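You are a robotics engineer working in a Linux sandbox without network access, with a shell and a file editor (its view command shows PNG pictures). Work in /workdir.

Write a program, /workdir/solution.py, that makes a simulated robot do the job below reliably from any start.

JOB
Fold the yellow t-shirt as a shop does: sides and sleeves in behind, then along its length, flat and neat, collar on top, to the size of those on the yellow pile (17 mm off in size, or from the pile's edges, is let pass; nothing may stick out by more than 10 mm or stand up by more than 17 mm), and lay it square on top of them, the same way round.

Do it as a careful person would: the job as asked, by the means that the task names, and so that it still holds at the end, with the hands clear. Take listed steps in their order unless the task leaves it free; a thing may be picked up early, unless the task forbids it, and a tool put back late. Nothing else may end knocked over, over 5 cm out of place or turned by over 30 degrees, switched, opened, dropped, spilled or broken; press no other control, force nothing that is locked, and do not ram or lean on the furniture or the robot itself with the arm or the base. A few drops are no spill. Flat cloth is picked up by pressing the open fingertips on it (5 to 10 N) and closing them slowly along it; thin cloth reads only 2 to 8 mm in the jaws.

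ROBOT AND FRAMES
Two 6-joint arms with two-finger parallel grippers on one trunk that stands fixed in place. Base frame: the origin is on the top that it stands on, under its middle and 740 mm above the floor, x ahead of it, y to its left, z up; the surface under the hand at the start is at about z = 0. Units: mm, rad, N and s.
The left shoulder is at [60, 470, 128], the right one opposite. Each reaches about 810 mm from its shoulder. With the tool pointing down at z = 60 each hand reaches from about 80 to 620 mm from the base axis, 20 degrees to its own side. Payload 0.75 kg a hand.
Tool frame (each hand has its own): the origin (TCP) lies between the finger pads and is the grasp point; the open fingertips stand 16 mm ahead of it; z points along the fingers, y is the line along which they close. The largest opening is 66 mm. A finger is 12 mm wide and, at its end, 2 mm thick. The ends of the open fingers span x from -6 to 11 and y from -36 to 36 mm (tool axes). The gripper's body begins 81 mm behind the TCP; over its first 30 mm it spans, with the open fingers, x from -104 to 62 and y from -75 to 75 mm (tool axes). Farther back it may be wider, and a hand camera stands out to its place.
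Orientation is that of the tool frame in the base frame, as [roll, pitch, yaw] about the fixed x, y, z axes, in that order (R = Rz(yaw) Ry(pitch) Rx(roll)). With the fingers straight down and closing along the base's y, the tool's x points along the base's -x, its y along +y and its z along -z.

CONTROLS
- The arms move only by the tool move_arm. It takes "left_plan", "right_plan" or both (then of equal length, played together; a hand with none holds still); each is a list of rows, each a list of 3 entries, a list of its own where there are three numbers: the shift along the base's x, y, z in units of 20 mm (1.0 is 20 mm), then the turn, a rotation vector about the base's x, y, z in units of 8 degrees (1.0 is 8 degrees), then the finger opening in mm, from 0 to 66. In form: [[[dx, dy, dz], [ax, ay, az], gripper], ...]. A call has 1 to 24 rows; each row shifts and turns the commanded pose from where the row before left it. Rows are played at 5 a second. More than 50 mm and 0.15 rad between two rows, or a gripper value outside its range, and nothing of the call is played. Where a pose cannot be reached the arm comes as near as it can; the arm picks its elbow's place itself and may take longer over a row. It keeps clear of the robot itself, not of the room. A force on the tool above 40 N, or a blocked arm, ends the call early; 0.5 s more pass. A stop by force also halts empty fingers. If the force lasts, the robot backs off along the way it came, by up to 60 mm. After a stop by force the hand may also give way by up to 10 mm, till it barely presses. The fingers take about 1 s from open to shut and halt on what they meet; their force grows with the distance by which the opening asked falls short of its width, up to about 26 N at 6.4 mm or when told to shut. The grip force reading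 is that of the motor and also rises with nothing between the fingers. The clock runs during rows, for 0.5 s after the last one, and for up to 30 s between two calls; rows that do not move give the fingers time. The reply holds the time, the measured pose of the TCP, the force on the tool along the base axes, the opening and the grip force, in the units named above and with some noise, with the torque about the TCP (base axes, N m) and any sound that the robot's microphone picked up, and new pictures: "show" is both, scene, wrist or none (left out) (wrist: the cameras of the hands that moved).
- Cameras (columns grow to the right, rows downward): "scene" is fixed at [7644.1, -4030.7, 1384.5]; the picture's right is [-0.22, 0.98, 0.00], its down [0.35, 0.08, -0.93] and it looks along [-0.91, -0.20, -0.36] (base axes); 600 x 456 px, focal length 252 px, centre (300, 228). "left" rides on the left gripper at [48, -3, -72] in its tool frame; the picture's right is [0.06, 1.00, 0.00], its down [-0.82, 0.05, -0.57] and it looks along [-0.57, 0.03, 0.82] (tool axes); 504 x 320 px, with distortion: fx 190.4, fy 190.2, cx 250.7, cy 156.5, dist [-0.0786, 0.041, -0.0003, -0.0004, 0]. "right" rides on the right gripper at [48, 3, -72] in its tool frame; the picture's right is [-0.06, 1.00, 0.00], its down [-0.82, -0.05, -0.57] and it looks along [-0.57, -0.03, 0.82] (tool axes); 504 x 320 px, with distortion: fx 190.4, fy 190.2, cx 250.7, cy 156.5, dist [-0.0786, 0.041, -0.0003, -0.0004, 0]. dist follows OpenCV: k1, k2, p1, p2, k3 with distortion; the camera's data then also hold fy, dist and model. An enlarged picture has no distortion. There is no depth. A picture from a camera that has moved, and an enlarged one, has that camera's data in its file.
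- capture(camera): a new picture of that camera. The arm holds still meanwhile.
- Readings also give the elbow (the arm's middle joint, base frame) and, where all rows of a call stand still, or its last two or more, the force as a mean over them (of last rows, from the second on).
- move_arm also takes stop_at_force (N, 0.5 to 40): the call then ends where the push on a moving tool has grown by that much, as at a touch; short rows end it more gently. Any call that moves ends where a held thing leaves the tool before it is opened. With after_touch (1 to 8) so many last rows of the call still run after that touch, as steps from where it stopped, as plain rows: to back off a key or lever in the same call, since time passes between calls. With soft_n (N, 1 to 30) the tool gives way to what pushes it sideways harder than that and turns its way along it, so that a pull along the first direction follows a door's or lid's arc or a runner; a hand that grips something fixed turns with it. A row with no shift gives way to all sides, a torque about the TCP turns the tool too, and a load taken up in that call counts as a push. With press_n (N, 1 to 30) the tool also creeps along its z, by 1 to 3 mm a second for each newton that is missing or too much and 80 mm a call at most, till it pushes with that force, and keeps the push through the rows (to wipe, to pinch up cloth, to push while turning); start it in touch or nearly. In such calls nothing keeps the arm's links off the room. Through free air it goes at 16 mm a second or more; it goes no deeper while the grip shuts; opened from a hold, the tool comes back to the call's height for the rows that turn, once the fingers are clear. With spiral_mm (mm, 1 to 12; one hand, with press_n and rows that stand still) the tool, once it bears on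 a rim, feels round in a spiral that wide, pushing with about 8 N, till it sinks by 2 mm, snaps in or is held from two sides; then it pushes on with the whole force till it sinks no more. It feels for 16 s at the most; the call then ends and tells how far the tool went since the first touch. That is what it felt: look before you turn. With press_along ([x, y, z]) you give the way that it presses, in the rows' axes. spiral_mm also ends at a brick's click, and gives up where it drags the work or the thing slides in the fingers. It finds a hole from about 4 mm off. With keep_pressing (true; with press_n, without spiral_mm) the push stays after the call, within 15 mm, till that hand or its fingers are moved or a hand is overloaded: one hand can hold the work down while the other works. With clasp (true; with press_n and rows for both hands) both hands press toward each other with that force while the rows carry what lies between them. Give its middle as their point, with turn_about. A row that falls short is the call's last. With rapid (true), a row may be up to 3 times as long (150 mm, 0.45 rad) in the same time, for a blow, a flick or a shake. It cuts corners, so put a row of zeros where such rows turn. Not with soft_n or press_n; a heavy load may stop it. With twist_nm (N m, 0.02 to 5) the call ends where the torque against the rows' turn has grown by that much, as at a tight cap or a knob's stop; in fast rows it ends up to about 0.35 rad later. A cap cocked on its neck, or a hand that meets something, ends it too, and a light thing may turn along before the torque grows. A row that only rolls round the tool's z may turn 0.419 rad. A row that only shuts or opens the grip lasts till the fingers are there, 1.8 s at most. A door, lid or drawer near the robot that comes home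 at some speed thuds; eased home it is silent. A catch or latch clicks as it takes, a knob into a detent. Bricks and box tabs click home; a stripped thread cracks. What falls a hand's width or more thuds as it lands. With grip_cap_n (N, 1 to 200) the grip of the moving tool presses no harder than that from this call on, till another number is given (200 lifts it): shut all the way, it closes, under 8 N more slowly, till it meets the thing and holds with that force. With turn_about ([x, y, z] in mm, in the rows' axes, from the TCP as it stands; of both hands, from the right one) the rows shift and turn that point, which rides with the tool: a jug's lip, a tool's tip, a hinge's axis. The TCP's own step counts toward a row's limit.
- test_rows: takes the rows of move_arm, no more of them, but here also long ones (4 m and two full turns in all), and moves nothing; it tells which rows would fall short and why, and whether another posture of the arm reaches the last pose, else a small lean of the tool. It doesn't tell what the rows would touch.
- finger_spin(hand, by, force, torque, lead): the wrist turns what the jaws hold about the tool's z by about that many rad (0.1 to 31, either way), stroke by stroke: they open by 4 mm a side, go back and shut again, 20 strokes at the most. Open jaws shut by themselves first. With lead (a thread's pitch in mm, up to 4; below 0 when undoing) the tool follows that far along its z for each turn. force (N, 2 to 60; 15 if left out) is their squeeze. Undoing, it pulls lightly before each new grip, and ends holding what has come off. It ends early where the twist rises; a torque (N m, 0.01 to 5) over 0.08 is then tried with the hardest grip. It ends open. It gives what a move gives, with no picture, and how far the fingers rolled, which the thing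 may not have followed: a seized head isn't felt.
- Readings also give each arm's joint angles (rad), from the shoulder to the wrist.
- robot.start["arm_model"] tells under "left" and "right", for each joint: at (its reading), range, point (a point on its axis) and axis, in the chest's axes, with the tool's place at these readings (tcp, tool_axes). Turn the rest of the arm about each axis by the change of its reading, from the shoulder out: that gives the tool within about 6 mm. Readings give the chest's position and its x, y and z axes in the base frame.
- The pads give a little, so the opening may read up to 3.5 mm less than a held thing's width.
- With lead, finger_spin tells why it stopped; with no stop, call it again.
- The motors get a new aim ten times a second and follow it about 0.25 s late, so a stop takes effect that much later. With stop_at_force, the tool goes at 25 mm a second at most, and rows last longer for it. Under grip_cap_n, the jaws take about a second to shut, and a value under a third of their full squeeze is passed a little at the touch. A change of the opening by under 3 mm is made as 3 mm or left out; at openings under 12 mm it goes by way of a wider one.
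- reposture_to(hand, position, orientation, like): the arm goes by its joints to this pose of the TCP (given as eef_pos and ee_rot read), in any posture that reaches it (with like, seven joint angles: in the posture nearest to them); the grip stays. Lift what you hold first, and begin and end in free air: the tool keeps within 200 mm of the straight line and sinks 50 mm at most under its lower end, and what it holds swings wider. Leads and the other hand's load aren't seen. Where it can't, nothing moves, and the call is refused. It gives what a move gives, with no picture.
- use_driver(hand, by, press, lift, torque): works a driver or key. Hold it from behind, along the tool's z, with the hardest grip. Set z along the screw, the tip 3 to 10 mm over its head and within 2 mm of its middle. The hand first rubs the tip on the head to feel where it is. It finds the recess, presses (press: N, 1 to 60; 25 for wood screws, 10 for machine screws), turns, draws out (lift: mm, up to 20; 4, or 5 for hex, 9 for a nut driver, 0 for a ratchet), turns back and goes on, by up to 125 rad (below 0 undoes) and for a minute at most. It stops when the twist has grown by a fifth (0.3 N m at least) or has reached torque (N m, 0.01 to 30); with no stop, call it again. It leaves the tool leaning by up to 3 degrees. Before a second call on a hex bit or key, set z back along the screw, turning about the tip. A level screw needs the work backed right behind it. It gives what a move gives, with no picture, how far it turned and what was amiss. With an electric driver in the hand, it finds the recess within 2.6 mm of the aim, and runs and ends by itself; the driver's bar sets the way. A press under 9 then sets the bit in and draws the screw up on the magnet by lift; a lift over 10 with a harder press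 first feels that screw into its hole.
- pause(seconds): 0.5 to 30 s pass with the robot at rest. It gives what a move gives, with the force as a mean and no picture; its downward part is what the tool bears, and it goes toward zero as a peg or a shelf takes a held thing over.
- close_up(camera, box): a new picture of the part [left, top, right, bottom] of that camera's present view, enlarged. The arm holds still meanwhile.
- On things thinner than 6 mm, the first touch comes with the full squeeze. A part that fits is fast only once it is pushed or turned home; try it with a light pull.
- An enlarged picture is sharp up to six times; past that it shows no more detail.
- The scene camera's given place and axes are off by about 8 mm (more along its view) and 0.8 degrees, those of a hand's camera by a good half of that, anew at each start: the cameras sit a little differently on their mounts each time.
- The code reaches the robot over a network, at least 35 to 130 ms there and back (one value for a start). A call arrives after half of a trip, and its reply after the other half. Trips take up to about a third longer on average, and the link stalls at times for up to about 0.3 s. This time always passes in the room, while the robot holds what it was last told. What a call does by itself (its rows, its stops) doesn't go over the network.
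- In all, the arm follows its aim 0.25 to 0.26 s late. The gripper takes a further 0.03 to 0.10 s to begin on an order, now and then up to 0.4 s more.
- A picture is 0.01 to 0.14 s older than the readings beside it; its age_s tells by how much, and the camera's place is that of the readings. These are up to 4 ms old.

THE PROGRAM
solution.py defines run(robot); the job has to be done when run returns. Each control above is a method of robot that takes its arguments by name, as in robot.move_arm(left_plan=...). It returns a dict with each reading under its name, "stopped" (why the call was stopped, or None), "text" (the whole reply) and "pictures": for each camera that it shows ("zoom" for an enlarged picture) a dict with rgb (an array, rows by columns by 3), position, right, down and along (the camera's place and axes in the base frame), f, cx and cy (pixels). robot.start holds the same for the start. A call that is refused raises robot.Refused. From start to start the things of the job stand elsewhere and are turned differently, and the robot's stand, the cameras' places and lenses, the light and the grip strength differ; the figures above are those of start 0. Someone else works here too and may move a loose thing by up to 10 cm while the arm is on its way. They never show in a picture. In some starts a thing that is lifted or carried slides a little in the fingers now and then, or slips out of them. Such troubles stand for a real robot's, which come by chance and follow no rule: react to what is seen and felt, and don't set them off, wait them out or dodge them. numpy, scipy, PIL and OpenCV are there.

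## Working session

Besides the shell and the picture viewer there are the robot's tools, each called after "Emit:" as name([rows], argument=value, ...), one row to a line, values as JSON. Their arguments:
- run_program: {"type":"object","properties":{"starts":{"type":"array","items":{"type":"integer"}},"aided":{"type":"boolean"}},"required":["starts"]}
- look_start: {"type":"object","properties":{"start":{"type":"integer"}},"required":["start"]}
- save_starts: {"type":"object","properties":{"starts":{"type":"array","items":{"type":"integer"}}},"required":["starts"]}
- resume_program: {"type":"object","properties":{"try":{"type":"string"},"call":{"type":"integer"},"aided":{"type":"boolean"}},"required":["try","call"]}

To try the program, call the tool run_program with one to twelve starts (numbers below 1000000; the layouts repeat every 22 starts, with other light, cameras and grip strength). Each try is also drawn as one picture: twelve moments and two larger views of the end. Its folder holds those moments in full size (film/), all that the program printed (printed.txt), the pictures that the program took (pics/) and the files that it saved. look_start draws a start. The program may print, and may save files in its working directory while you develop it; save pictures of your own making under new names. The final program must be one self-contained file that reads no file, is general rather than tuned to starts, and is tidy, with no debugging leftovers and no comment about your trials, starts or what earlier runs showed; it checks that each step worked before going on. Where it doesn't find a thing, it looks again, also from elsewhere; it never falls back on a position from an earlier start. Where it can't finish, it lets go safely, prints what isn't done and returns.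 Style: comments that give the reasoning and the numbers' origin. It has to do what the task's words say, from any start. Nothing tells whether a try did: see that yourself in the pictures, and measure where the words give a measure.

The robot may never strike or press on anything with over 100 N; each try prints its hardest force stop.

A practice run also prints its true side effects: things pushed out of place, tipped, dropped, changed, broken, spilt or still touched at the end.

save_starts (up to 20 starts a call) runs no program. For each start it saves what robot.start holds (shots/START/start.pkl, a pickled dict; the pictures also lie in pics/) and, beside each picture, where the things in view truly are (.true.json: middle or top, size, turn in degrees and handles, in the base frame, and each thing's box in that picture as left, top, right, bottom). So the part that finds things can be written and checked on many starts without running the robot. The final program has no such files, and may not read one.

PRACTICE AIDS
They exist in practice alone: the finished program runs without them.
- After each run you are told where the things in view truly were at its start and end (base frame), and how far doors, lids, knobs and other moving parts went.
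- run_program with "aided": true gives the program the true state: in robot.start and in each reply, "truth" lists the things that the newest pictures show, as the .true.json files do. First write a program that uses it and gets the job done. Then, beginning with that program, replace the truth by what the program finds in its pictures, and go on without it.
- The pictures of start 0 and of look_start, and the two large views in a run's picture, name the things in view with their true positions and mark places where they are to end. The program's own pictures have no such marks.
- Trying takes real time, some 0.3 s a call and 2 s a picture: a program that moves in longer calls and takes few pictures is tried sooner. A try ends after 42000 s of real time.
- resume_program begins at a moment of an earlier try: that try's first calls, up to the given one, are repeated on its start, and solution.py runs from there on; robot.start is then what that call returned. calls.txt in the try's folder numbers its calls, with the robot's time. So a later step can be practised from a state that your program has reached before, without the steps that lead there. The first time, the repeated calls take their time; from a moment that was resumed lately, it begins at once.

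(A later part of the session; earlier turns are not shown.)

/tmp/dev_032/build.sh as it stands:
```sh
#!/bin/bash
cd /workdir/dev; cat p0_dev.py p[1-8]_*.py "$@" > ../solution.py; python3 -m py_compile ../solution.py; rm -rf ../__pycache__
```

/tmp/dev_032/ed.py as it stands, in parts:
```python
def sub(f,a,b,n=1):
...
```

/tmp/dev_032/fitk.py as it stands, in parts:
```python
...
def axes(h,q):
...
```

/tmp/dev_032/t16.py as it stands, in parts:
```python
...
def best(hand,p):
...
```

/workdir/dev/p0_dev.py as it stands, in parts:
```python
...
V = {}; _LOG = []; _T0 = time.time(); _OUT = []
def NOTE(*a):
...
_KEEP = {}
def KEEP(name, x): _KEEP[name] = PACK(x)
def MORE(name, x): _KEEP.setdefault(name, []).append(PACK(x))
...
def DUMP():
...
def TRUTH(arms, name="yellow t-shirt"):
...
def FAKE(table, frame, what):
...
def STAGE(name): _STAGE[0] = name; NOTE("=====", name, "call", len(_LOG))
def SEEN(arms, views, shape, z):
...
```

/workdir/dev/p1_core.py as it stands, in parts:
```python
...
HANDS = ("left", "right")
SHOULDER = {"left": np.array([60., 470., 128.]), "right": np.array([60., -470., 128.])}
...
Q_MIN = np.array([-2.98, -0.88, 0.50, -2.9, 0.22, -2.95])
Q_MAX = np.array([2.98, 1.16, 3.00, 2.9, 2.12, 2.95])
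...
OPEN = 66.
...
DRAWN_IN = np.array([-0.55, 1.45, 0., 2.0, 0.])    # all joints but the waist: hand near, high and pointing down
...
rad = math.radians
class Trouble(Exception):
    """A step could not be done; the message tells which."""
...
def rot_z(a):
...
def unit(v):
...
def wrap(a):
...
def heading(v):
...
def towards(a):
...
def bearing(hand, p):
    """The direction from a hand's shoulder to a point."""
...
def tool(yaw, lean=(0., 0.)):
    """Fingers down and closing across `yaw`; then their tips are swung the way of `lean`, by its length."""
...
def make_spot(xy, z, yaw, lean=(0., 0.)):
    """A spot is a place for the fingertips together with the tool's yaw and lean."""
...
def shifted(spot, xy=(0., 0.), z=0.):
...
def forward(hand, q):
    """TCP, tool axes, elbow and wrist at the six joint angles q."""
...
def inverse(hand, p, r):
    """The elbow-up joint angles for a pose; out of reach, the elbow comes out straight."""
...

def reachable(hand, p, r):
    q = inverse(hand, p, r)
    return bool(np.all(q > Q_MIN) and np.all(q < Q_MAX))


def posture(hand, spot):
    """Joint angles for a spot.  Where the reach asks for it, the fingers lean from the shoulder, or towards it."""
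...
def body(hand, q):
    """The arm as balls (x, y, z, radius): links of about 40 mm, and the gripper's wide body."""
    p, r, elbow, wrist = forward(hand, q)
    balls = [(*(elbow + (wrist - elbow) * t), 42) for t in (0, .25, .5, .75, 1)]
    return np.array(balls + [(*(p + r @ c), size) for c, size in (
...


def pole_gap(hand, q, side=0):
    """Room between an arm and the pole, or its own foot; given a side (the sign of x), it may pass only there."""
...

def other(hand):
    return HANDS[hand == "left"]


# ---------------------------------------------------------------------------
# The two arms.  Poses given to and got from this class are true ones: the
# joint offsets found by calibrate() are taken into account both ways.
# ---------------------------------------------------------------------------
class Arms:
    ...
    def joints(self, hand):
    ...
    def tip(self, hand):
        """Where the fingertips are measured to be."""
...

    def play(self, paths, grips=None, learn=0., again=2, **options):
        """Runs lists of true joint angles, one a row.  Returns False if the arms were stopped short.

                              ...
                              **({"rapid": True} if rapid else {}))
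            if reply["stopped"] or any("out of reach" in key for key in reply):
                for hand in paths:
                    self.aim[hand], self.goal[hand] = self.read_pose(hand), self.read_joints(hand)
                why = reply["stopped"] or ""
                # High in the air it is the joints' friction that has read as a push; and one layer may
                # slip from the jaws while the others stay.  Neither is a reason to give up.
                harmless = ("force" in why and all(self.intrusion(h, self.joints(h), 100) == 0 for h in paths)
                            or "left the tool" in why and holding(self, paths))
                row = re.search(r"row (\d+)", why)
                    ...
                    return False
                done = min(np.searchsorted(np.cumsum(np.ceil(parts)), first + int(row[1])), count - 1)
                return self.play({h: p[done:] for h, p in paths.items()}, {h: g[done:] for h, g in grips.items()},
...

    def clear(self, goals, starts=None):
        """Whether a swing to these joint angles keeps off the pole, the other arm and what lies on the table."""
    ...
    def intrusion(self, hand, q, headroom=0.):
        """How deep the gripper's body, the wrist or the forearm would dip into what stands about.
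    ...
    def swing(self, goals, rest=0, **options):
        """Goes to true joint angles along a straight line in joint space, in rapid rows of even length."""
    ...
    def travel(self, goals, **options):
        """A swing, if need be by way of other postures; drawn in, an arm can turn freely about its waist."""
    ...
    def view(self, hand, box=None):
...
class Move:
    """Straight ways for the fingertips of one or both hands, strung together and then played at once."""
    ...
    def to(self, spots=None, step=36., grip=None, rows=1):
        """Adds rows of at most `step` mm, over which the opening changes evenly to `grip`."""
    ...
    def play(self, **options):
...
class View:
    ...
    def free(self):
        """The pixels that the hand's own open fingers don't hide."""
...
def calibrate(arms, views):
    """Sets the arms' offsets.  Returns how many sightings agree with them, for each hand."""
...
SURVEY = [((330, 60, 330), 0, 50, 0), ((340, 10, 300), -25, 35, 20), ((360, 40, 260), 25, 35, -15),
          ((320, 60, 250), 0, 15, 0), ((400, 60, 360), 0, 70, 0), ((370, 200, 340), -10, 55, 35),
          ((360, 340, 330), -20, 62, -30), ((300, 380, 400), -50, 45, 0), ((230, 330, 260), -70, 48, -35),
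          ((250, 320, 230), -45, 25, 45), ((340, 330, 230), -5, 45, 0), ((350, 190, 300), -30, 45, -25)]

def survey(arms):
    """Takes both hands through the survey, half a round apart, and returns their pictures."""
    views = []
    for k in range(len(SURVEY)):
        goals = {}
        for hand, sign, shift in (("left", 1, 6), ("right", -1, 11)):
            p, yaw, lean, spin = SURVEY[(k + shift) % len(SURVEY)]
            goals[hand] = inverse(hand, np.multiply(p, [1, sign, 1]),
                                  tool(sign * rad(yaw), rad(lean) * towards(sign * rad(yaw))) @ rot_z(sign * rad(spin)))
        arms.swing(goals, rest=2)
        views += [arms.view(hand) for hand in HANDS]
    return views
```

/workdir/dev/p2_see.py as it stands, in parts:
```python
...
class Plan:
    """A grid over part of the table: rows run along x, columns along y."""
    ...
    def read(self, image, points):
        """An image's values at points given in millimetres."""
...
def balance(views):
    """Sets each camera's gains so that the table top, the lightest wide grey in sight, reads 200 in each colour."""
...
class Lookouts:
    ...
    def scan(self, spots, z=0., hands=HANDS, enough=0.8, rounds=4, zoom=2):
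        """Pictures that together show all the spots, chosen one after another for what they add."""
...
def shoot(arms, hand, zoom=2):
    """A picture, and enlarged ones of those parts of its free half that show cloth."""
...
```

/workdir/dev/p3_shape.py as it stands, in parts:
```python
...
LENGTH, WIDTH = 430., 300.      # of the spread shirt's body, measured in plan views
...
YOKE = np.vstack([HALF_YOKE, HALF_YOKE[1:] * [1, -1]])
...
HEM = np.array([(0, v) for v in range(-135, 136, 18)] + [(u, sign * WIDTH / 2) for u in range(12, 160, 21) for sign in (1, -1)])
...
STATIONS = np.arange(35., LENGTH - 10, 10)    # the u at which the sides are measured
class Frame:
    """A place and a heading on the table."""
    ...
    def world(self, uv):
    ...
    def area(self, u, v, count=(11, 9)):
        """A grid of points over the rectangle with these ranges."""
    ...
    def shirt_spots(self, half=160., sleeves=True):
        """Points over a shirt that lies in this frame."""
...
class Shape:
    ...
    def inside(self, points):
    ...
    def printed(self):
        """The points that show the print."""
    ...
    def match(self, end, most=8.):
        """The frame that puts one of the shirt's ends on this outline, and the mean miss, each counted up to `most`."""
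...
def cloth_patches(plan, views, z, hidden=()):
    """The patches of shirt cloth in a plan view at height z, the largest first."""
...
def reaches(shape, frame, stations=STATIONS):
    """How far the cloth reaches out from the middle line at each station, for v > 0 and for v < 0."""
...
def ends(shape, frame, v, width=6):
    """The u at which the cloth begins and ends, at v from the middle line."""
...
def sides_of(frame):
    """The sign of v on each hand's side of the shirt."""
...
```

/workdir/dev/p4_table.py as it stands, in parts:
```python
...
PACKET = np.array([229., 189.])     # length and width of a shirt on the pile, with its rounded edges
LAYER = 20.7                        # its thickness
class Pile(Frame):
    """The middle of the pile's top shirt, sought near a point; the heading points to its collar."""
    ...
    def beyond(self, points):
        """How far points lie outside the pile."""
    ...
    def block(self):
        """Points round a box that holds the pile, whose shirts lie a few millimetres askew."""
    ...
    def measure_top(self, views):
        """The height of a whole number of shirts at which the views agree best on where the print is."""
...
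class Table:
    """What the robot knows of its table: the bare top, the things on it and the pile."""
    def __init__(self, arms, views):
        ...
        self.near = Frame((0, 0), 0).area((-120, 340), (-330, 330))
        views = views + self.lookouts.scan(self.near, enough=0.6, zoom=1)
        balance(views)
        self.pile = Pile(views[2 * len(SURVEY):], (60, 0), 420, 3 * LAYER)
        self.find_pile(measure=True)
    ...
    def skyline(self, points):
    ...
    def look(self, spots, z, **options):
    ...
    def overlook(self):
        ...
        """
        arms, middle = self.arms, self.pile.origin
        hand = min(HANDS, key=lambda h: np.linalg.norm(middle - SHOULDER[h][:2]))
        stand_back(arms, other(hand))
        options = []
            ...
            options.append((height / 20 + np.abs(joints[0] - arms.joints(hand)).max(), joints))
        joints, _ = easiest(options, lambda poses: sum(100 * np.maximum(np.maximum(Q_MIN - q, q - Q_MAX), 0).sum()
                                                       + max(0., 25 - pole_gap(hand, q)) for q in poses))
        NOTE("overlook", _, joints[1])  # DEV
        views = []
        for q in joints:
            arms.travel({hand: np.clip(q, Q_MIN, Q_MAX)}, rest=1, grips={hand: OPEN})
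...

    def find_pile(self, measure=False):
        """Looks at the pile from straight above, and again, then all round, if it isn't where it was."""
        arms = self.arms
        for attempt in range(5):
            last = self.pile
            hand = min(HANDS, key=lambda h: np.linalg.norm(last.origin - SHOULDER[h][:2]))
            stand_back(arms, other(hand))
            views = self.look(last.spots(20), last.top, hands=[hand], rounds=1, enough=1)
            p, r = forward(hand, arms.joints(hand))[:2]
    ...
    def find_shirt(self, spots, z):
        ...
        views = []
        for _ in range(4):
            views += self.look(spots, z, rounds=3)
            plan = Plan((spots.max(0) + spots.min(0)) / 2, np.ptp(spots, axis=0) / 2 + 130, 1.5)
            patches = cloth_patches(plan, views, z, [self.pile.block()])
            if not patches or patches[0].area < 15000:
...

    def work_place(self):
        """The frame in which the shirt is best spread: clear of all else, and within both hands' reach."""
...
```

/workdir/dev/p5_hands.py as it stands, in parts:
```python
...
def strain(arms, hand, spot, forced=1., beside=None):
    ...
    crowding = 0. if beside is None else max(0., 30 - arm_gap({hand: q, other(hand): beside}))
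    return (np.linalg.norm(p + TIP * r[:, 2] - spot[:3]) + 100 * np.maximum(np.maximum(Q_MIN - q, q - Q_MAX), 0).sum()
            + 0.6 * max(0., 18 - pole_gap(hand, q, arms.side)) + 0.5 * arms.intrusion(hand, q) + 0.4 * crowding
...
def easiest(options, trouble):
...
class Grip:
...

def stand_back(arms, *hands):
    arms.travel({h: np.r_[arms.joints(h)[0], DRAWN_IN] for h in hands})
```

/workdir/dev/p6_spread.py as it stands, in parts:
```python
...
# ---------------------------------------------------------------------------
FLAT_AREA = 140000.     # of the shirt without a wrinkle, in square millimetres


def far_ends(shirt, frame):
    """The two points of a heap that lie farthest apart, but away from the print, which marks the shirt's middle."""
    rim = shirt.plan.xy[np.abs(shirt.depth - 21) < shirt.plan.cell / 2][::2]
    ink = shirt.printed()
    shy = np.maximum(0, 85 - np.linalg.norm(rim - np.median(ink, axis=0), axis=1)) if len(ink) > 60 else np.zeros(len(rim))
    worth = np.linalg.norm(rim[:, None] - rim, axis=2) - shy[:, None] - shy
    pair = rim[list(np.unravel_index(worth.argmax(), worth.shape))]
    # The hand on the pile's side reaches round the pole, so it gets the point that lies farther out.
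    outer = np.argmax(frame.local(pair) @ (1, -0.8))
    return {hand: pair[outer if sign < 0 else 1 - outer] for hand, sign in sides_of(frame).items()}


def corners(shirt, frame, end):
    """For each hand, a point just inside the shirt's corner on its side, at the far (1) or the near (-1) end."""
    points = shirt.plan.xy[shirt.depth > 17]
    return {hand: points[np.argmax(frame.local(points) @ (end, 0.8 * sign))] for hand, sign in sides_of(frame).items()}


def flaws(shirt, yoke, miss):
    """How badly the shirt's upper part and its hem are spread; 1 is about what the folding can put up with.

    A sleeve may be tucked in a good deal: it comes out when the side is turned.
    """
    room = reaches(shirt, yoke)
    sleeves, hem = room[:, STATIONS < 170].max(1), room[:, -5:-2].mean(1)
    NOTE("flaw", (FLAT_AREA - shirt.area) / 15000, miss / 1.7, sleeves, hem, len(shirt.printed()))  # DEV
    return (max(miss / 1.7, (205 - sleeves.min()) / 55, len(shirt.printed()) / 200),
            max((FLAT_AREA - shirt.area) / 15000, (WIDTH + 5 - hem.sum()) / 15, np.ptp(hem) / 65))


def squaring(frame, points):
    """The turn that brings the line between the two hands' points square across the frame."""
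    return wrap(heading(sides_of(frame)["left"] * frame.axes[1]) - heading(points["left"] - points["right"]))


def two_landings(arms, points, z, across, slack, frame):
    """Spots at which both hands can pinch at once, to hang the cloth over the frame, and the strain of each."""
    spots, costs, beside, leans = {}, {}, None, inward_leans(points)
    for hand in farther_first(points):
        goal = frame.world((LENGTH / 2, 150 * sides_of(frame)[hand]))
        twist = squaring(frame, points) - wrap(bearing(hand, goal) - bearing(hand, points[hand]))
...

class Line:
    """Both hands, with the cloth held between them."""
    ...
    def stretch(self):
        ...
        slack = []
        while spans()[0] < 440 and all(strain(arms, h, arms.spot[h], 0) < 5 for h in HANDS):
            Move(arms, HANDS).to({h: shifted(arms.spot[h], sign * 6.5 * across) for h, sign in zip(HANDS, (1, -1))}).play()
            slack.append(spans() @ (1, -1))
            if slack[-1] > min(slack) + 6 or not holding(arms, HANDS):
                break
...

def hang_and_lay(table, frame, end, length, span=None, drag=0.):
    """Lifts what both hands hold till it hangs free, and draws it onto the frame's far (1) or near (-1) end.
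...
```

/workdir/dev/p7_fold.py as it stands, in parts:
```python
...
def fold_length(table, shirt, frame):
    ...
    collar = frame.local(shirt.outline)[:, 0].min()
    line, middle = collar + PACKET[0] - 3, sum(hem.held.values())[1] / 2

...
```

```bash
cd /workdir/dev; python3 - <<'E'
from ed import sub
# ---- core
sub('p1_core.py','''links of about 40 mm, and the gripper's wide body."""''','''the forearm with its motor, and the gripper's wide body."""''')
sub('p1_core.py','balls = [(*(elbow + (wrist - elbow) * t), 42) for t in (0, .25, .5, .75, 1)]','balls = [(*centre, size) for centre, size in zip(np.linspace(elbow, wrist, 5), (42, 42, 42, 51, 42))]')
sub('p1_core.py','''                why = reply["stopped"] or ""
                # High in the air it is the joints' friction that has read as a push; and one layer may
                # slip from the jaws while the others stay.  Neither is a reason to give up.
                harmless = ("force" in why and all(self.intrusion(h, self.joints(h), 100) == 0 for h in paths)
                            or "left the tool" in why and holding(self, paths))''','''                # High in the air it is the joints' friction that has read as a push; one layer may slip from the
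                # jaws while the others stay; and a row that falls short can be left out.  None is a reason to give up.
                harmless = ("force" in why and all(self.intrusion(h, self.joints(h), 100) == 0 for h in paths)
                            or "left the tool" in why and holding(self, paths) or not reply["stopped"])''')
sub('p1_core.py','''            if reply["stopped"] or any("out of reach" in key for key in reply):''','''            why = reply["stopped"] or "".join(reply[key] for key in reply if "out of reach" in key)
            if why:''')
sub('p1_core.py','''np.cumsum(np.ceil(parts)), first + int(row[1])), count - 1)''','''np.cumsum(np.ceil(parts)), first + int(row[1]) + (not reply["stopped"])), count - 1)''')
sub('p1_core.py','learn=0., again=2,','learn=0., again=3,')
sub('p1_core.py','''def survey(arms):
    """Takes both hands through the survey, half a round apart, and returns their pictures."""
    views = []
    for k in range(len(SURVEY)):
        goals = {}
        for hand, sign, shift in (("left", 1, 6), ("right", -1, 11)):
            p, yaw, lean, spin = SURVEY[(k + shift) % len(SURVEY)]
            goals[hand] = inverse(hand, np.multiply(p, [1, sign, 1]),
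                                  tool(sign * rad(yaw), rad(lean) * towards(sign * rad(yaw))) @ rot_z(sign * rad(spin)))
        arms.swing(goals, rest=2)
        views += [arms.view(hand) for hand in HANDS]
    return views''','''def survey(arms):
    """Takes both hands through the survey, half a round apart, and calibrates the arms.  Returns the pictures."""
    views = []
    for mirror in (1, -1):      # a second round, if one is needed, has the hands turned the other way
        for k in range(len(SURVEY)):
            goals = {}
            for hand, sign, shift in (("left", 1, 6), ("right", -1, 11)):
                p, yaw, lean, spin = SURVEY[(k + shift) % len(SURVEY)]
                r = tool(sign * rad(yaw), rad(lean) * towards(sign * rad(yaw))) @ rot_z(mirror * sign * rad(spin))
                goals[hand] = inverse(hand, np.multiply(p, [1, sign, 1]), r)
            arms.swing(goals, rest=2)
            views += [arms.view(hand) for hand in HANDS]
        if min(calibrate(arms, views).values()) > 100:
            return views
    raise Trouble("the cameras show too little to calibrate the arms by")''')
# ---- table
sub('p4_table.py','''        views = views + self.lookouts.scan(self.near, enough=0.6, zoom=1)
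        balance(views)
        self.pile = Pile(views[2 * len(SURVEY):], (60, 0), 420, 3 * LAYER)''','''        overhead = self.lookouts.scan(self.near, enough=0.6, zoom=1)
        views = views + overhead
        balance(views)
        self.pile = Pile(overhead, (60, 0), 420, 3 * LAYER)''')
sub('p4_table.py','''        arms, middle = self.arms, self.pile.origin
        hand = min(HANDS, key=lambda h: np.linalg.norm(middle - SHOULDER[h][:2]))
''','''        arms, middle, hand = self.arms, self.pile.origin, nearer(self.pile.origin)
''')
sub('p4_table.py','''        joints, _ = easiest(options, lambda poses: sum(100 * np.maximum(np.maximum(Q_MIN - q, q - Q_MAX), 0).sum()
                                                       + max(0., 25 - pole_gap(hand, q)) for q in poses))
        NOTE("overlook", _, joints[1])  # DEV
        views = []
        for q in joints:''','''        views = []
        for q in easiest(options, lambda poses: sum(100 * overrun(q) + max(0., 25 - pole_gap(hand, q)) for q in poses))[0]:''')
sub('p5_hands.py','100 * np.maximum(np.maximum(Q_MIN - q, q - Q_MAX), 0).sum()','100 * overrun(q)')
sub('p1_core.py','''def reachable(hand, p, r):
    q = inverse(hand, p, r)
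    return bool(np.all(q > Q_MIN) and np.all(q < Q_MAX))''','''def overrun(q):
    """How far joint angles lie outside their ranges, in all."""
    return np.abs(q - np.clip(q, Q_MIN, Q_MAX)).sum()


def reachable(hand, p, r):
    return overrun(inverse(hand, p, r)) == 0''')
sub('p1_core.py','''def other(hand):
    return HANDS[hand == "left"]
''','''def other(hand):
    return HANDS[hand == "left"]


def nearer(point):
    return HANDS[int(point[1] < 0)]
''')
s=open('p4_table.py').read(); a=s.index('    def find_pile('); b=s.index('    def work_place(')
s=s[:a]+'''    def sidelong(self):
        """Pictures of the pile from high above and from a step to either side, which together show its height."""
        arms, hand = self.arms, nearer(self.pile.origin)
        stand_back(arms, other(hand))
        views = self.look(self.pile.spots(20), self.pile.top, hands=[hand], rounds=1, enough=1)
        p, r = forward(hand, arms.joints(hand))[:2]
        for place in (p + 70 * r[:, 1], p - 70 * r[:, 1]):
            q = inverse(hand, place, r)
            if not overrun(q) and pole_gap(hand, q) > 25 and arms.clear({hand: q}):
                arms.swing({hand: q}, rest=1)
                views += shoot(arms, hand)
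        return views

    def find_pile(self, measure=False):
        """Looks at the pile from straight above, and again, then all round, if it isn't where it was."""
        for attempt in range(5):
            last, views = self.pile, self.sidelong() if measure else self.overlook()
            MORE("piles", views)  # DEV
            top = last.measure_top([view for view in views if view.dist.any()]) if measure else last.top
            self.pile = Pile(views, last.origin, 130, top)
            if self.pile.sure and np.linalg.norm(self.pile.origin - last.origin) < 35:
                return
            if not self.pile.sure and attempt:
                self.pile = Pile(self.look(self.near, top, enough=0.7, zoom=1), last.origin, 420 if measure else 150, top)
        raise Trouble("the yellow pile is not to be found")

    def find_shirt(self, spots, z):
        """The shirt as it lies now.  Where it reaches beyond the spots, or isn't among them, the look is widened."""
        views, everywhere = [], self.plan.xy[::12, ::12][self.margin[::12, ::12] > 0]
        for _ in range(5):
            views += self.look(spots, z, rounds=3)
            plan = Plan((spots.max(0) + spots.min(0)) / 2, np.ptp(spots, axis=0) / 2 + 130, 1.5)
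            patches = cloth_patches(plan, views, z, [self.pile.block()])
            if patches and patches[0].area > 12000:      # half of what the tightest heap covers
                shirt = patches[0]
                SEEN(self.arms, views, shirt, z)  # DEV
                if np.linalg.norm(shirt.outline[::10, None] - spots, axis=2).min(1).max() < 75:
                    return shirt
                spots = shirt.points[::len(shirt.points) // 150]
            elif spots is everywhere:
                break
            else:
                spots = everywhere
        raise Trouble("the shirt is not to be found on the table")

'''+s[b:]; open('p4_table.py','w').write(s)
# ---- hands
sub('p5_hands.py','''def stand_back(arms, *hands):
    arms.travel({h: np.r_[arms.joints(h)[0], DRAWN_IN] for h in hands})''','''def stand_back(arms, *hands):
    goals = {h: np.r_[arms.joints(h)[0], DRAWN_IN] for h in hands if not np.allclose(arms.joints(h)[1:], DRAWN_IN)}
    if goals:
        arms.travel(goals, grips=dict.fromkeys(goals, OPEN))


def set_down(arms):
    """Lowers whatever the hands hold onto what lies under them, and lets it go."""
    spots = {h: arms.spot[h] for h in HANDS if arms.grip[h] == 0}
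    if spots:
        Move(arms, spots).to({h: make_spot(s, arms.skyline(s[None, :3])[0] + 8, s[3], s[4:]) for h, s in spots.items()}).play()
        let_go(arms, spots, 38)''')
# ---- spread
s=open('p6_spread.py').read(); a=s.index('def hang_and_lay(')
s=s[:a]+'''def trail(arms, frame):
    """If one hand holds the shirt, lifts it clear, shakes it loose and draws it out along the frame's middle."""
    held = [h for h in HANDS if arms.grip[h] == 0 and holding(arms, [h])]
    if len(held) == 1:
        hand = held[0]
        stand_back(arms, other(hand))
        move, roll = Move(arms, held), arms.spot[hand][3] - bearing(hand, arms.spot[hand])
        aside, hang = 45 * sides_of(frame)[hand], LENGTH + 50
        way = [(arms.spot[hand][:2], max(arms.spot[hand][2], 330), 42)] + [
            (frame.world((u, aside)), z, step) for u, z, step in
            ((200, hang, 42), (260, hang, 60), (170, hang, 60), (260, hang, 60), (380, hang - 50, 42), (90, 45, 42), (50, 14, 30))]
        for point, z, step in way:
            move.to({hand: aloft(arms, hand, point, z, roll + bearing(hand, point))[0]}, step)
        move.play()
    set_down(arms)


def hang_and_lay(table, frame, hold):
    """Lifts the shirt by a hold till it hangs free, and draws it onto the frame.  Returns whether both hands kept it.

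    If the span that makes it taut is not known, that is felt for, and the cloth is shaken out.
    """
    arms = table.arms
    STAGE(f"hang heap={hold.heap} end={hold.end}")  # DEV
    stand_off(arms, hold.spots)
    pinch(arms, hold.spots, 30 if hold.heap else 28, height=56 if hold.heap else 35, force=6)
    line, way = Line(arms), hold.end * frame.axes[0]
    if not (Move(arms, HANDS).to({h: make_spot(s, 45, s[3], s[4:]) for h, s in line.held.items()}).play() and holding(arms, HANDS)):
        set_down(arms)
        return False
    # How long the cloth hangs; a heap is also dragged some way, which rolls out corners that have landed tucked under.
    length, drag = (300, 75) if hold.heap else (400 if hold.end > 0 else 380, 0)
    top, rest = max(length + 35, 370), frame.world((LENGTH - 27 if hold.end > 0 else 45, 0))
    centre, turn = rest - way * (0.65 * length + 25), squaring(frame, line.held)
    # Only a small heap is sure to have slack between the hands.
    span = hold.span + 5 if hold.taut else line.span + (30 if hold.heap and line.span < 230 else -8)
    move = Move(arms, HANDS).to(line.spots((line.middle + centre) / 2, 0.55 * top, (span + line.span) / 2, 0.7 * turn)[0], 42)
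    move.to(line.spots(centre, top, span, turn)[0], 42)
    if not hold.taut:
        move.play(learn=1)
        span, move = line.stretch(), Move(arms, HANDS)
        if not holding(arms, HANDS):
            trail(arms, frame)
            return False
        for shift in (50, -50, 50):
            move.to(line.spots(centre + way * shift, top, span - 10, turn)[0], 105 if top < 400 else 55)

    def trouble(place):
        spots, cost = line.spots(place, 12, span, turn)
        return cost + sum(max(0., 45 - table.pile.beyond(spot)) for spot in spots.values())

    rest = easiest([(np.hypot(*shift) / 15, rest + np.array(shift) @ frame.axes)
                    for shift in itertools.product(-hold.end * np.arange(0, 91, 30), (-50, -25, 0, 25, 50))], trouble)[0]
    NOTE("rest", frame.local(rest), span, round(math.degrees(turn)))  # DEV
    # What is dragged comes down nearer to the middle between the arms, where both reach it well.
    touch = rest - way * (length + drag) - (0, 0.55 * drag * np.sign(frame.origin[1]))
    for place, z, step in ((touch - 10 * way, top, 42), (touch - 10 * way, top, 42), (touch, length - 15, 42),
                           (rest - 45 * way, 45, 42), (rest, 12, 30)):
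        move.to(line.spots(place, z, span, turn)[0], step, rows=2)
    if not move.play():
        if not holding(arms, HANDS) and arms.tip("left")[2] > 150:
            trail(arms, frame)
            return False
        Move(arms, HANDS).to(line.spots(rest, 20, span, turn)[0]).play()
    let_go(arms, HANDS, 38, dict.fromkeys(HANDS, 8 * way))
    return True


def spread(table, shirt):
    """Gets the shirt to lie flat and face down, with its collar towards the robot.  Returns it and its yoke's frame."""
    arms, frame, end = table.arms, table.work_place(), 1
    for attempt in range(22):
        options = holds(arms, shirt, frame, end, rad(45) * (0, 0, 1, -1, 0)[attempt % 5])
        hold = next((hold for hold in options if hold.within_reach()), None)
        if hold is None:
            hand = max(HANDS, key=options[0].costs.get)
            goal = frame.world((LENGTH / 3, 70 * sides_of(frame)[hand]))
            if not (fetch(arms, options[0].points[hand], goal) or fetch(arms, shirt.centre, goal)):
                raise Trouble("the shirt is out of reach")
            shirt = table.find_shirt(Frame((shirt.centre * 2 + goal) / 3, 0).area((-170, 170), (-170, 170)), 8)
            continue
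        laid = hang_and_lay(table, frame, hold)
        FAKE(table, frame, "flat")  # DEV
        if attempt == 0:
            table.find_pile()     # it may have been moved meanwhile
            frame = table.work_place()
        shirt = table.find_shirt(frame.shirt_spots(), 5)
        yoke, miss = shirt.match(YOKE)
        upper, hem = flaws(shirt, yoke, miss)
        if abs(wrap(yoke.angle - frame.angle)) < rad(22) and max(upper, hem) < min(0.95 + 0.05 * attempt, 1.3):
            return shirt, yoke
        if laid:      # it is the end that hangs down that comes right
            end = 1 if hold.end < 0 or (hem < 1 and attempt % 3 == 1) else -1
    raise Trouble("the shirt would not spread out flat")


def unfold(table):
    """Undoes a folding that has gone wrong: one hand lifts the shirt by its collar, off the table or off the pile."""
    arms, frame, pile = table.arms, table.work_place(), table.pile
    for attempt in range(3):
        try:
            shirt = table.find_shirt(frame.shirt_spots(120, False), 10)
            points = shirt.plan.xy[shirt.depth > 14 + 6 * attempt]
            point, level = points[np.linalg.norm(points - frame.origin, axis=1).argmin()], 0
        except Trouble:
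            point, level = pile.world((80 - 50 * attempt, 0)), pile.top
        STAGE("unfold")  # DEV
        if seize(arms, point, level, frame.angle + math.pi / 2):
            trail(arms, frame)
            FAKE(table, frame, "flat")  # DEV
            return table.find_shirt(frame.shirt_spots(), 8)
    raise Trouble("the shirt could not be picked up again")
'''
a=s.index('def far_ends('); b=s.index('class Line:')
s=s[:a]+'''def far_ends(shirt, frame):
    """The two points of a heap that lie farthest apart, but away from the print, which marks the shirt's middle."""
    rim = shirt.plan.xy[np.abs(shirt.depth - 21) < shirt.plan.cell / 2][::2]
    ink = shirt.printed()
    shy = np.maximum(0, 85 - np.linalg.norm(rim - np.median(ink, axis=0), axis=1)) if len(ink) > 60 else np.zeros(len(rim))
    spans = np.linalg.norm(rim[:, None] - rim, axis=2)
    worth = spans * (spans < WIDEST) - shy[:, None] - shy
    pair = rim[list(np.unravel_index(worth.argmax(), worth.shape))]
    # The hand on the pile's side reaches round the pole, so it gets the point that lies farther out.
    outer = np.argmax(frame.local(pair) @ (1, -0.8))
    return {hand: pair[outer if sign < 0 else 1 - outer] for hand, sign in sides_of(frame).items()}


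def flaws(shirt, yoke, miss):
    """How badly the shirt's upper part and its hem are spread; 1 is about what the folding can put up with.

    A sleeve may be tucked in a good deal: it comes out when the side is turned.
    """
    room = reaches(shirt, yoke)
    sleeves, hem = room[:, STATIONS < 170].max(1), room[:, -5:-2].mean(1)
    NOTE("flaw", (FLAT_AREA - shirt.area) / 15000, miss / 1.7, sleeves, hem, len(shirt.printed()))  # DEV
    return (max(miss / 1.7, (205 - sleeves.min()) / 55, len(shirt.printed()) / 200),
            max((FLAT_AREA - shirt.area) / 15000, (WIDTH + 5 - hem.sum()) / 15, np.ptp(hem) / 65))


def squaring(frame, points):
    """The turn that brings the line between the two hands' points square across the frame."""
    return wrap(heading(sides_of(frame)["left"] * frame.axes[1]) - heading(points["left"] - points["right"]))


class Hold:
    """A point for each hand to hang the shirt by, and the frame's end that they are then laid at: far (1) or near (-1).

    The fingers close along `across`, which a heap leaves free.  `taut` tells that the cloth between the points lies flat.
    """

    def __init__(self, arms, frame, points, end, across=None, taut=False):
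        self.arms, self.frame, self.points, self.end, self.taut = arms, frame, points, end, taut
        line = points["left"] - points["right"]
        self.heap, self.across = across is None, heading(line) if across is None else across
        self.span, self.turn = np.linalg.norm(line), squaring(frame, points)
        self.spots, self.costs = {}, {}

    def within_reach(self):
        """Seeks spots at which both hands can pinch at once, with room in the wrists for the turn that follows."""
        beside, leans = None, inward_leans(self.points)
        for hand in farther_first(self.points):
            point, goal = self.points[hand], self.frame.world((LENGTH / 2, 150 * sides_of(self.frame)[hand]))
            self.spots[hand], self.costs[hand] = landing(
                self.arms, hand, point, 3 * self.heap, self.across, rad(90 if self.heap else 45), leans[hand], 0, beside,
                self.turn - wrap(bearing(hand, goal) - bearing(hand, point)))
            beside = posture(hand, self.spots[hand]) if self.costs[hand] < HOPELESS else None
        NOTE("hold", self.end, round(math.degrees(self.turn)), self.points, self.costs)  # DEV
        return max(self.costs.values()) < HOPELESS


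def holds(arms, shirt, frame, end, wobble):
    """The ways to take the shirt next, the best first.  `end` tells whose turn it is: the hem's (1) or the yoke's (-1).

    A shirt that shows neither is taken by two corners of whatever outline it has, chosen anew by the `wobble`.
    """
    (yoke, yoke_miss), (hem, hem_miss) = shirt.match(YOKE), shirt.match(HEM, 25)
    yoke_doubt, hem_doubt = yoke_miss / 2.2, hem_miss / 7      # other parts of an outline fit no better than that
    # A shirt that shows half of its print or more is turned over, by laying the held edge at the other end.
    face = -1 if len(shirt.printed()) > PRINT / 2 else 1
    NOTE("doubts", round(yoke_doubt, 2), round(hem_doubt, 2), face, round(math.degrees(wrap(hem.angle + math.pi - frame.angle))))  # DEV

    def edge(angle, side):
        """By the two corners that lie towards an angle; seen that way, the hands stand as in the frame (1) or swapped."""
        inner = shirt.plan.xy[shirt.depth > 17]
        local = Frame((0, 0), angle).local(inner)
        return Hold(arms, frame, {h: inner[np.argmax(local @ (1, 0.8 * side * sign))] for h, sign in sides_of(frame).items()},
                    side * face, angle)

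    if min(yoke_doubt, hem_doubt) > 1:
        if shirt.area < 0.42 * FLAT_AREA:
            points = far_ends(shirt, frame)
            return [Hold(arms, frame, points, -1), Hold(arms, frame, {h: points[other(h)] for h in HANDS}, -1)]
        return [edge(frame.angle + wobble + math.pi * (side < 0), side) for side in (end, -end)]
    down = yoke.angle if yoke_doubt < hem_doubt else hem.angle + math.pi
    by_hem, by_yoke = edge(down, face), edge(down + math.pi, -face)
    by_hem.taut = abs(by_hem.span - (WIDTH - 30)) < 35
    shoulders = {h: yoke.world((60, 125 * face * sign)) for h, sign in sides_of(frame).items()}
    if yoke_doubt < 1 and abs(wrap(yoke.angle - down)) < rad(30) and shirt.inside([*shoulders.values()]).min() > 5:
        by_yoke = Hold(arms, frame, shoulders, -1, yoke.angle, True)
    if abs(by_hem.turn) < rad(50):
        return [by_hem, by_yoke][::end]
    # The hands can turn the shirt by a good quarter.  One that lies the wrong way round is first hung by a side.
    sides = sorted((edge(down + turn, side) for turn in (-math.pi / 2, math.pi / 2) for side in (-1, 1)), key=lambda hold: abs(hold.turn))
    return [hold for hold in [by_hem, by_yoke][::1 if hem_doubt < 1 else -1] + sides if abs(hold.turn) < rad(125)]


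def seize(arms, point, z, across):
    """Pinches the cloth with the hand that reaches it best.  Returns that hand, if it got hold."""
    options = {h: landing(arms, h, point, z, across, rad(90)) for h in HANDS}
    hand = min(HANDS, key=lambda h: options[h][1] + (h != nearer(point)))
    spot, cost = options[hand]
    if cost < HOPELESS:
        stand_back(arms, other(hand))
        stand_off(arms, {hand: spot})
        pinch(arms, {hand: spot}, 30, height=56, force=6)
        if Move(arms, [hand]).to({hand: shifted(spot, z=25)}).play() and holding(arms, [hand]):
            return hand
        set_down(arms)
    return None


def fetch(arms, point, goal):
    """Draws a point of the cloth a hand's length towards a goal.  Returns whether that could be done."""
    way = unit(goal - point) * min(130, np.linalg.norm(goal - point))
    STAGE("fetch")  # DEV
    hand = seize(arms, point, 1, heading(way))
    if hand:
        Move(arms, [hand]).to({hand: aloft(arms, hand, point + way, 14, arms.spot[hand][3])[0]}).play()
        let_go(arms, [hand], 36)
    return hand is not None


'''+s[b:]
s=s.replace('''FLAT_AREA = 140000.     # of the shirt without a wrinkle, in square millimetres
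''','''FLAT_AREA = 140000.     # of the shirt without a wrinkle, in square millimetres
PRINT = 3700            # the cells that the whole print covers in a plan view
WIDEST = 440.           # the span at which both hands still reach all over the work place
''').replace('while spans()[0] < 440 and all(','while holding(arms, HANDS) and spans()[0] < WIDEST and all(').replace('if slack[-1] > min(slack) + 6 or not holding(arms, HANDS):','if slack[-1] > min(*slack, 1) + 6:')
open('p6_spread.py','w').write(s)
# ---- fold
sub('p7_fold.py','''    for _ in range(4):
        STAGE("length")  # DEV
        hem = End(arms, shirt, frame, 30)
        if hem.take(6, 2.6, 4.5):''','''    for attempt in range(5):
        STAGE("length")  # DEV
        # Each of the four layers reads 0.8 mm.  Their ends may be staggered, and then fewer have to do.
        hem = End(arms, shirt, frame, 30 + 3 * attempt)
        if hem.take(6, max(2.1 - 0.3 * attempt, 1.2), 4.5):''')
sub('p7_fold.py','collar + PACKET[0] - 3,','collar + PACKET[0] - 1,')
E
cat > p8_stack.py <<'E'


# ---------------------------------------------------------------------------
# Laying the folded shirt on the pile.
# ---------------------------------------------------------------------------
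LEEWAY = 17.    # what the job lets pass, in size and from the pile's edges


def check_packet(packet, frame):
    """The u of the packet's two ends, and its width, if its size will do and nothing sticks out."""
    collar, fold = np.percentile(frame.local(packet.points)[:, 0], [0.1, 99.5])
    room = reaches(packet, frame, np.arange(collar + 35, fold - 15, 10))
    size = np.array([fold - collar, np.percentile(room, 75, axis=1).sum()]) + (4, 2)     # rounded edges look a little short
    NOTE("packet", frame.origin, round(frame.angle, 2), round(fold - collar), size.round(), (room.max(1) - np.median(room, axis=1)).round(), room.sum(0)[::4].round())  # DEV
    if np.abs(size - PACKET).max() > LEEWAY - 1 or (room.max(1) - np.percentile(room, 75, axis=1)).max() > 10:
        raise Trouble(f"the shirt has folded up untidily or to the wrong size, {size[0]:.0f} by {size[1]:.0f} mm")
    return collar, fold, np.median(room.sum(0))


def stack(table, packet, frame):
    """Lays the packet, which lies chest down, on the pile with its chest up.  Returns its width.

    It is lifted by its fold till it hangs, let down beyond the pile's collar end and drawn back over the pile.
    """
    arms = table.arms
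    for attempt in range(4):
        collar, last, width = check_packet(packet, frame)
        table.find_pile()
        KEEP("bare", _KEEP["piles"][-1]); KEEP("bare_T", TRUTH(arms, "folded yellow t-shirt")); NOTE("true pile", _KEEP["bare_T"]); STAGE("stack")  # DEV
        fold = End(arms, packet, frame, 32)
        if fold.take(13, 5.6 - 0.3 * attempt, 5):      # seven of the eight layers
            break
        packet = table.find_shirt(frame.area((-10, 240), (-110, 110)), 14)
        frame = strip_line(packet, frame, collar + np.arange(50., 205, 10))
    else:
        raise Trouble("the folded shirt could not be picked up")
    pile, top = table.pile, table.pile.top
    pile = Frame(pile.world(V.get("off", (0, 0))[:2]), pile.angle + rad(V.pop("off", (0, 0, 0))[2]))  # DEV
    middle, grip = (collar + last) / 2, sum(fold.held.values())[0] / 2
    NOTE("grips", fold.held, collar, last)  # DEV
    # Where the packet would lie if it were swung over, about the line through the two grips.
    here = Frame(frame.world((2 * grip - middle, 0)), frame.angle)
    between = Frame((here.origin + pile.origin) / 2, here.angle + wrap(pile.angle - here.angle) / 2)

    def spots(place, ahead, z, pitch):
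        points = {h: place.world((middle - grip + ahead + v / 35, v + 3)) for h, (_, v) in fold.held.items()}
        # The thick cloth leaves the fingers straight and only then bends, as if they were 19 mm longer.
        depth = place.axes.T @ np.diag([-19, HELD]) @ place.axes
        return fold.spots(points, z, rad(pitch) * place.axes[0], wrap(place.angle - frame.angle), depth)

    def go(steps, size, **options):
        if not holding(arms, HANDS):
            trail(arms, frame)
            raise Trouble("the folded shirt has slipped from the fingers")
        move = Move(arms, HANDS)
        for step in steps:
            move.to(spots(*step)[0], size)
        move.play(**options)
        arms.view("right"); t = TRUTH(arms); NOTE("hang", t and pile.local(np.array([t["neck"], t["centre"]])).round().tolist(), t and t["neck"][2], [arms.width(h) for h in HANDS], [np.r_[pile.local(arms.tip(h)), arms.tip(h)[2]].round().tolist() for h in HANDS])  # DEV

    hang = grip - collar + 8
    high, low = hang + top + 20, hang + 25
    far = next((a for a in hang + np.arange(22, -30, -8) if spots(pile, a, low, 10)[1] < 6), hang - 30)
    go([(here, -0.25 * hang, 0.68 * hang, -12), (here, -0.3 * hang, high, 0), (between, 0.6 * hang, high, 0),
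        (pile, far - 15, high, 10), (pile, far, low, 10)], 36, learn=0.7)
    go([(pile, 0.65 * hang, hang + 3, 15), (pile, 0.48 * hang, (hang + top + 83) / 2, 20), (pile, 0.3 * hang, top + 80, 25),
        (pile, 29, top + 45, 20)], 26, learn=1)
    go([(pile, 3, top + 24, 15), (pile, 3, top + 16, 15)], 16)
    let_go(arms, HANDS, fold.bite + 10, dict.fromkeys(HANDS, -20 * pile.axes[0]))
    stand_back(arms, *HANDS)
    return width


class Lie:
    """How the packet lies on the pile, in the pile's frame."""

    def __init__(self, table, width):
        pile, views = table.pile, table.overlook()
        patches = cloth_patches(Plan(pile.origin, 190, 1.5), views, pile.top + 10)
        LAID(table, views)  # DEV
        if not patches or patches[0].inside(pile.spots(-35, (2, 2))).min() < 0 or len(patches[0].printed()) < PRINT / 2:
            raise Trouble("the shirt does not lie on the pile with its chest up")
        shape = patches[0]
        self.ink = pile.local(shape.printed()).mean(0)
        # A collar that hangs over the pile's end looks short, but the print's middle is always 120 mm from its tips.
        self.ends = np.array([np.mean([ends(shape, pile, v)[0] for v in range(-54, 55, 18)]),
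                              max(np.mean([ends(shape, pile, v, 35)[1] for v in (-45, 45)]), self.ink[0] + 115)])
        self.stations = np.linspace(self.ends[0] + 30, self.ends[1] - 50, 7)
        seen = reaches(shape, pile, self.stations)
        seen += 0.3 * np.maximum(seen - PACKET[1] / 2 - 3, 0)      # so does a side that hangs over
        # From here the pile's own outline seems to reach out 85 mm; the packet's side may lie farther in than that.
        self.sides = np.where(seen < 90, np.minimum(seen, width + 4 - seen[::-1]), seen)
        self.skew = np.poly1d(np.polyfit(self.stations, (self.sides[0] - self.sides[1]) / 2, 1))
        NOTE("lies", self.ends.round(), *seen[:, ::2].round().astype(int), self.ink.round(), self.skew([-85, 75]).round())  # DEV

    def worst(self):
        """The greatest distance between an edge of the packet and the pile's."""
        return max(np.abs(np.abs(self.ends) + 2 - PACKET[0] / 2).max(), np.abs(self.sides.max(1) - PACKET[1] / 2).max())

    def remedy(self):
        """The edge to pinch, the way in from it and the way to draw it, to undo the greatest error; None if it is small.

        A side that is drawn near one end turns the packet about its other end.
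        """
        along = self.ends.mean() + 2
        end, u = max((-85, -62), (75, 52), key=lambda pair: abs(self.skew(pair[0])))
        if along > max(9, abs(self.skew(end))):
            return np.array([max(self.ends[0], self.ends[1] - PACKET[0]), self.skew(-100)]), np.array([1, 0]), np.array([-along, 0])
        if abs(self.skew(end)) < 9 and along > -12:
            return None
        sign = -np.sign(self.skew(end))
        edge = np.array([u, sign * np.interp(u, self.stations, self.sides[int(sign < 0)])])
        return edge, np.array([0, -sign]), np.array([60 * sign * self.skew[1] - along, -self.skew(u)])


def tug(table, edge, inward, way):
    """Pinches the packet's edge on the pile, lifts it a little and draws it along.  All is given in the pile's frame.

    The pile holds the cloth too fast for it to be pushed, and a pinch of only the upper layers would just shear it.
    """
    arms, pile = table.arms, table.pile
    edge, inward, way = pile.world(edge), inward @ pile.axes, way @ pile.axes
    for bite, least in ((30, 4.8), (39, 3.4)):
        grips = {h: Grip(arms, h, edge, inward, bite, 6, rad(8), rad(30), level=pile.top) for h in HANDS}
        hand = min(HANDS, key=lambda h: grips[h].cost + 2 * (h != nearer(edge)))
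        grip = grips[hand]
        STAGE("shift"); NOTE("lies tug", hand, pile.local(edge).round(), (way @ pile.axes.T).round(), round(grip.cost, 1))  # DEV
        if grip.cost > HOPELESS:
            return False
        stand_back(arms, other(hand))
        stand_off(arms, {hand: grip.start()})
        pinch(arms, {hand: grip.start()}, grip.opening, {hand: grip.stage}, 49, 7)
        spot, full = shifted(grip.spot, arms.tip(hand)[:2] - grip.spot[:2], 12), arms.width(hand) > least
        move = Move(arms, [hand]).to({hand: spot}, 14)
        if full:
            move.to({hand: shifted(spot, z=12)}).to({hand: shifted(spot, way, 12)}, 8).to().to({hand: shifted(spot, way)}, 10)
        move.play()
        let_go(arms, [hand], bite + 10, {hand: -20 * inward})
        if full:
            return True
    return False


def pat(table):
    """Presses the air out of the packet on the pile, from the sleeves, which bulge most, to the fold."""
    arms, pile, hand = table.arms, table.pile, nearer(table.pile.origin)
    STAGE("pat")  # DEV
    first = landing(arms, hand, pile.origin, pile.top + 10, pile.angle + math.pi / 2, rad(20))[0]
    places = [(u, v * (-1) ** k) for k, u in enumerate((52, 10, -36, -82)) for v in (42, -42)]
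    spots = [aloft(arms, hand, pile.world(place), first[2], first[3])[0] for place in places]
    stand_back(arms, other(hand))
    stand_off(arms, {hand: spots[0]})
    move = Move(arms, [hand])
    for spot in spots:
        above = {hand: shifted(spot, z=45)}
        move.to(above, grip=50).to().to({hand: spot}, 16).to({hand: pressing(hand, spot, 2, 50)}).to().to(above, 25)
    move.to({hand: shifted(spots[-1], z=120)}).play()


def square_up(table, width):
    """Draws the packet square with the pile where that is needed, pats it flat and checks the outcome."""
    for _ in range(2):
        for _ in range(3):
            remedy = Lie(table, width).remedy()
            if remedy is None or not tug(table, *remedy):
                break
        pat(table)
        off = Lie(table, width).worst()
        if off < LEEWAY - 3:
            return
    if off > LEEWAY:
        raise Trouble(f"the folded shirt lies {off:.0f} mm from an edge of the pile")


# ---------------------------------------------------------------------------
# The whole job.
# ---------------------------------------------------------------------------
def fold_and_stack(table, rounds=3):
    """Goes through all the steps, and begins again from the start where one has failed."""
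    for attempt in range(rounds):
        try:
            shirt, yoke = spread(table, unfold(table) if attempt else table.find_shirt(table.heap, 10))
            shirt, yoke = UPSET(table, shirt, yoke)  # DEV
            strip, frame = fold_sides(table, shirt, yoke)
            packet, frame = fold_length(table, strip, frame)
            FAIL("packet")  # DEV
            square_up(table, stack(table, packet, frame))
            FAIL("pile")  # DEV
            return
        except (Trouble, table.arms.robot.Refused) as trouble:
            NOTE("TROUBLE", trouble)  # DEV
            if attempt == rounds - 1:
                raise
            print(f"Beginning again: {trouble}.")
            set_down(table.arms)


def run(robot):
    arms = Arms(robot)
    try:
        table = Table(arms, survey(arms))
        PICK(table.pile)  # DEV
        fold_and_stack(table)
        print("The shirt is folded and lies on the pile.")
    except (Trouble, robot.Refused) as trouble:
        print(f"The shirt is not folded and on the pile: {trouble}.")
    except Exception: import traceback; NOTE("CRASH", traceback.format_exc()); print("crash")  # DEV
    finally:
        DUMP()  # DEV
        with contextlib.suppress(Trouble, robot.Refused):
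            set_down(arms)
            stand_back(arms, *HANDS)
E
sed -i '1i import contextlib' p1_core.py
cat > x.py <<'E'
PILES = [[167.0, -211.0, 31.0], [197.0, -209.0, -19.0], [255.0, -171.0, 8.0], [175.0, -168.0, -8.0], [222.0, -191.0, 23.0], [197.0, -212.0, -34.0], [203.0, -176.0, -13.0], [226.0, -151.0, -9.0], [239.0, -199.0, -36.0], [125.0, -231.0, -7.0], [201.0, -210.0, -6.0], [165.0, -272.0, -12.0], [84.0, -222.0, 8.0], [229.0, -265.0, -28.0], [127.0, -186.0, 18.0], [40.0, -208.0, 24.0], [253.0, -103.0, -13.0], [38.0, 229.0, -170.0], [251.0, -228.0, 29.0], [123.0, -232.0, 3.0], [252.0, -115.0, -33.0], [-15.0, -245.0, 14.0]]
def PICK(pile):
    n = int(np.argmin([np.linalg.norm(pile.origin - p[:2]) + 150 * abs(wrap(pile.angle - rad(p[2]))) for p in PILES]))
    V.update(VARIANTS.get(n, {})); NOTE("layout", n, "variant", V)
def FAIL(what):
    if V.get("fail") == what: del V["fail"]; raise Trouble("as a test")
def LAID(table, views):
    A = table.arms; t = TRUTH(A); p = TRUTH(A, "folded yellow t-shirt"); p = p if p and p["centre"][2] > 45 else _KEEP.get("bare_T")
    k = sum(x.startswith("lie") and "_" not in x for x in _KEEP)
    for name in (f"lie{k}", "final"): KEEP(name, views); KEEP(name + "_T", t)
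    KEEP("pile_T", p)
    if t and p:
        F = Frame(p["centre"][:2], rad(p["yaw"] + 90))
        NOTE("laid", "top", t["top_z"], "local", F.local(np.array(t["corners"])).round().tolist(), "own", F.local(np.array(t["own_corners"])).round().tolist(), "neck", F.local(np.array(t["neck"])).round())
def UPSET(table, shirt, yoke):
    how = V.pop("upset", None); arms = table.arms
    if not how: return shirt, yoke
    frame = table.work_place(); NOTE("TROUBLE upset", how)
    hold = holds(arms, shirt, frame, 1, 0)[0]
    if how == "rope": seize(arms, hold.points["right"], 0, frame.angle); trail(arms, frame)
    else: hold.end = -1; hold.within_reach(); hang_and_lay(table, frame, hold)
    if how == "reverse":
        shirt = table.find_shirt(frame.shirt_spots(), 5)
        for k in range(2):
            inner = shirt.plan.xy[shirt.depth > 17]; local = Frame((0, 0), frame.angle - math.pi / 2).local(inner)
            hold = Hold(arms, frame, {h: inner[np.argmax(local @ (1, 0.8 * s))] for h, s in sides_of(frame).items()}, 1, frame.angle - math.pi / 2)
            if hold.within_reach(): hang_and_lay(table, frame, hold)
            if k == 0: shirt = table.find_shirt(frame.shirt_spots(), 5)
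    NOTE("TROUBLE upset done")
    return spread(table, table.find_shirt(frame.shirt_spots(), 5))
VARIANTS = {1: dict(upset="reverse"), 8: dict(upset="rope"), 3: dict(fail="packet"), 10: dict(fail="pile"), 2: dict(off=(0, -8, -7)), 4: dict(off=(18, 0, 0))}
E
./build.sh x.py; sed -n 1,200p fk.py | grep -n "Refused\|def " ; ./dryall.sh 1 8 3 10 12 15 21 19; grep -h -A12 CRASH /tmp/dry/{1,8,3,10,12,15,21,19}/log.txt | tail -20
```

```text
4:def poly(m,pts,c): cv2.fillPoly(m,[((np.array(pts)-P.origin)/P.cell)[:,::-1].round().astype(np.int32)],c)
5:def rect(F,u0,u1,v): return F.world([(u0,-v),(u1,-v),(u1,v),(u0,v)])
8:def show(R,F,what):
--- 1 sim time 44 cpu 18  FAKE: 
--- 8 sim time 44 cpu 19  FAKE: 
--- 3 sim time 44 cpu 20  FAKE: 
--- 10 sim time 44 cpu 21  FAKE: 
--- 12 sim time 44 cpu 19  FAKE: 
--- 15 sim time 44 cpu 18  FAKE: 
--- 21 sim time 44 cpu 18  FAKE: 
--- 19 sim time 45 cpu 19  FAKE: 
```

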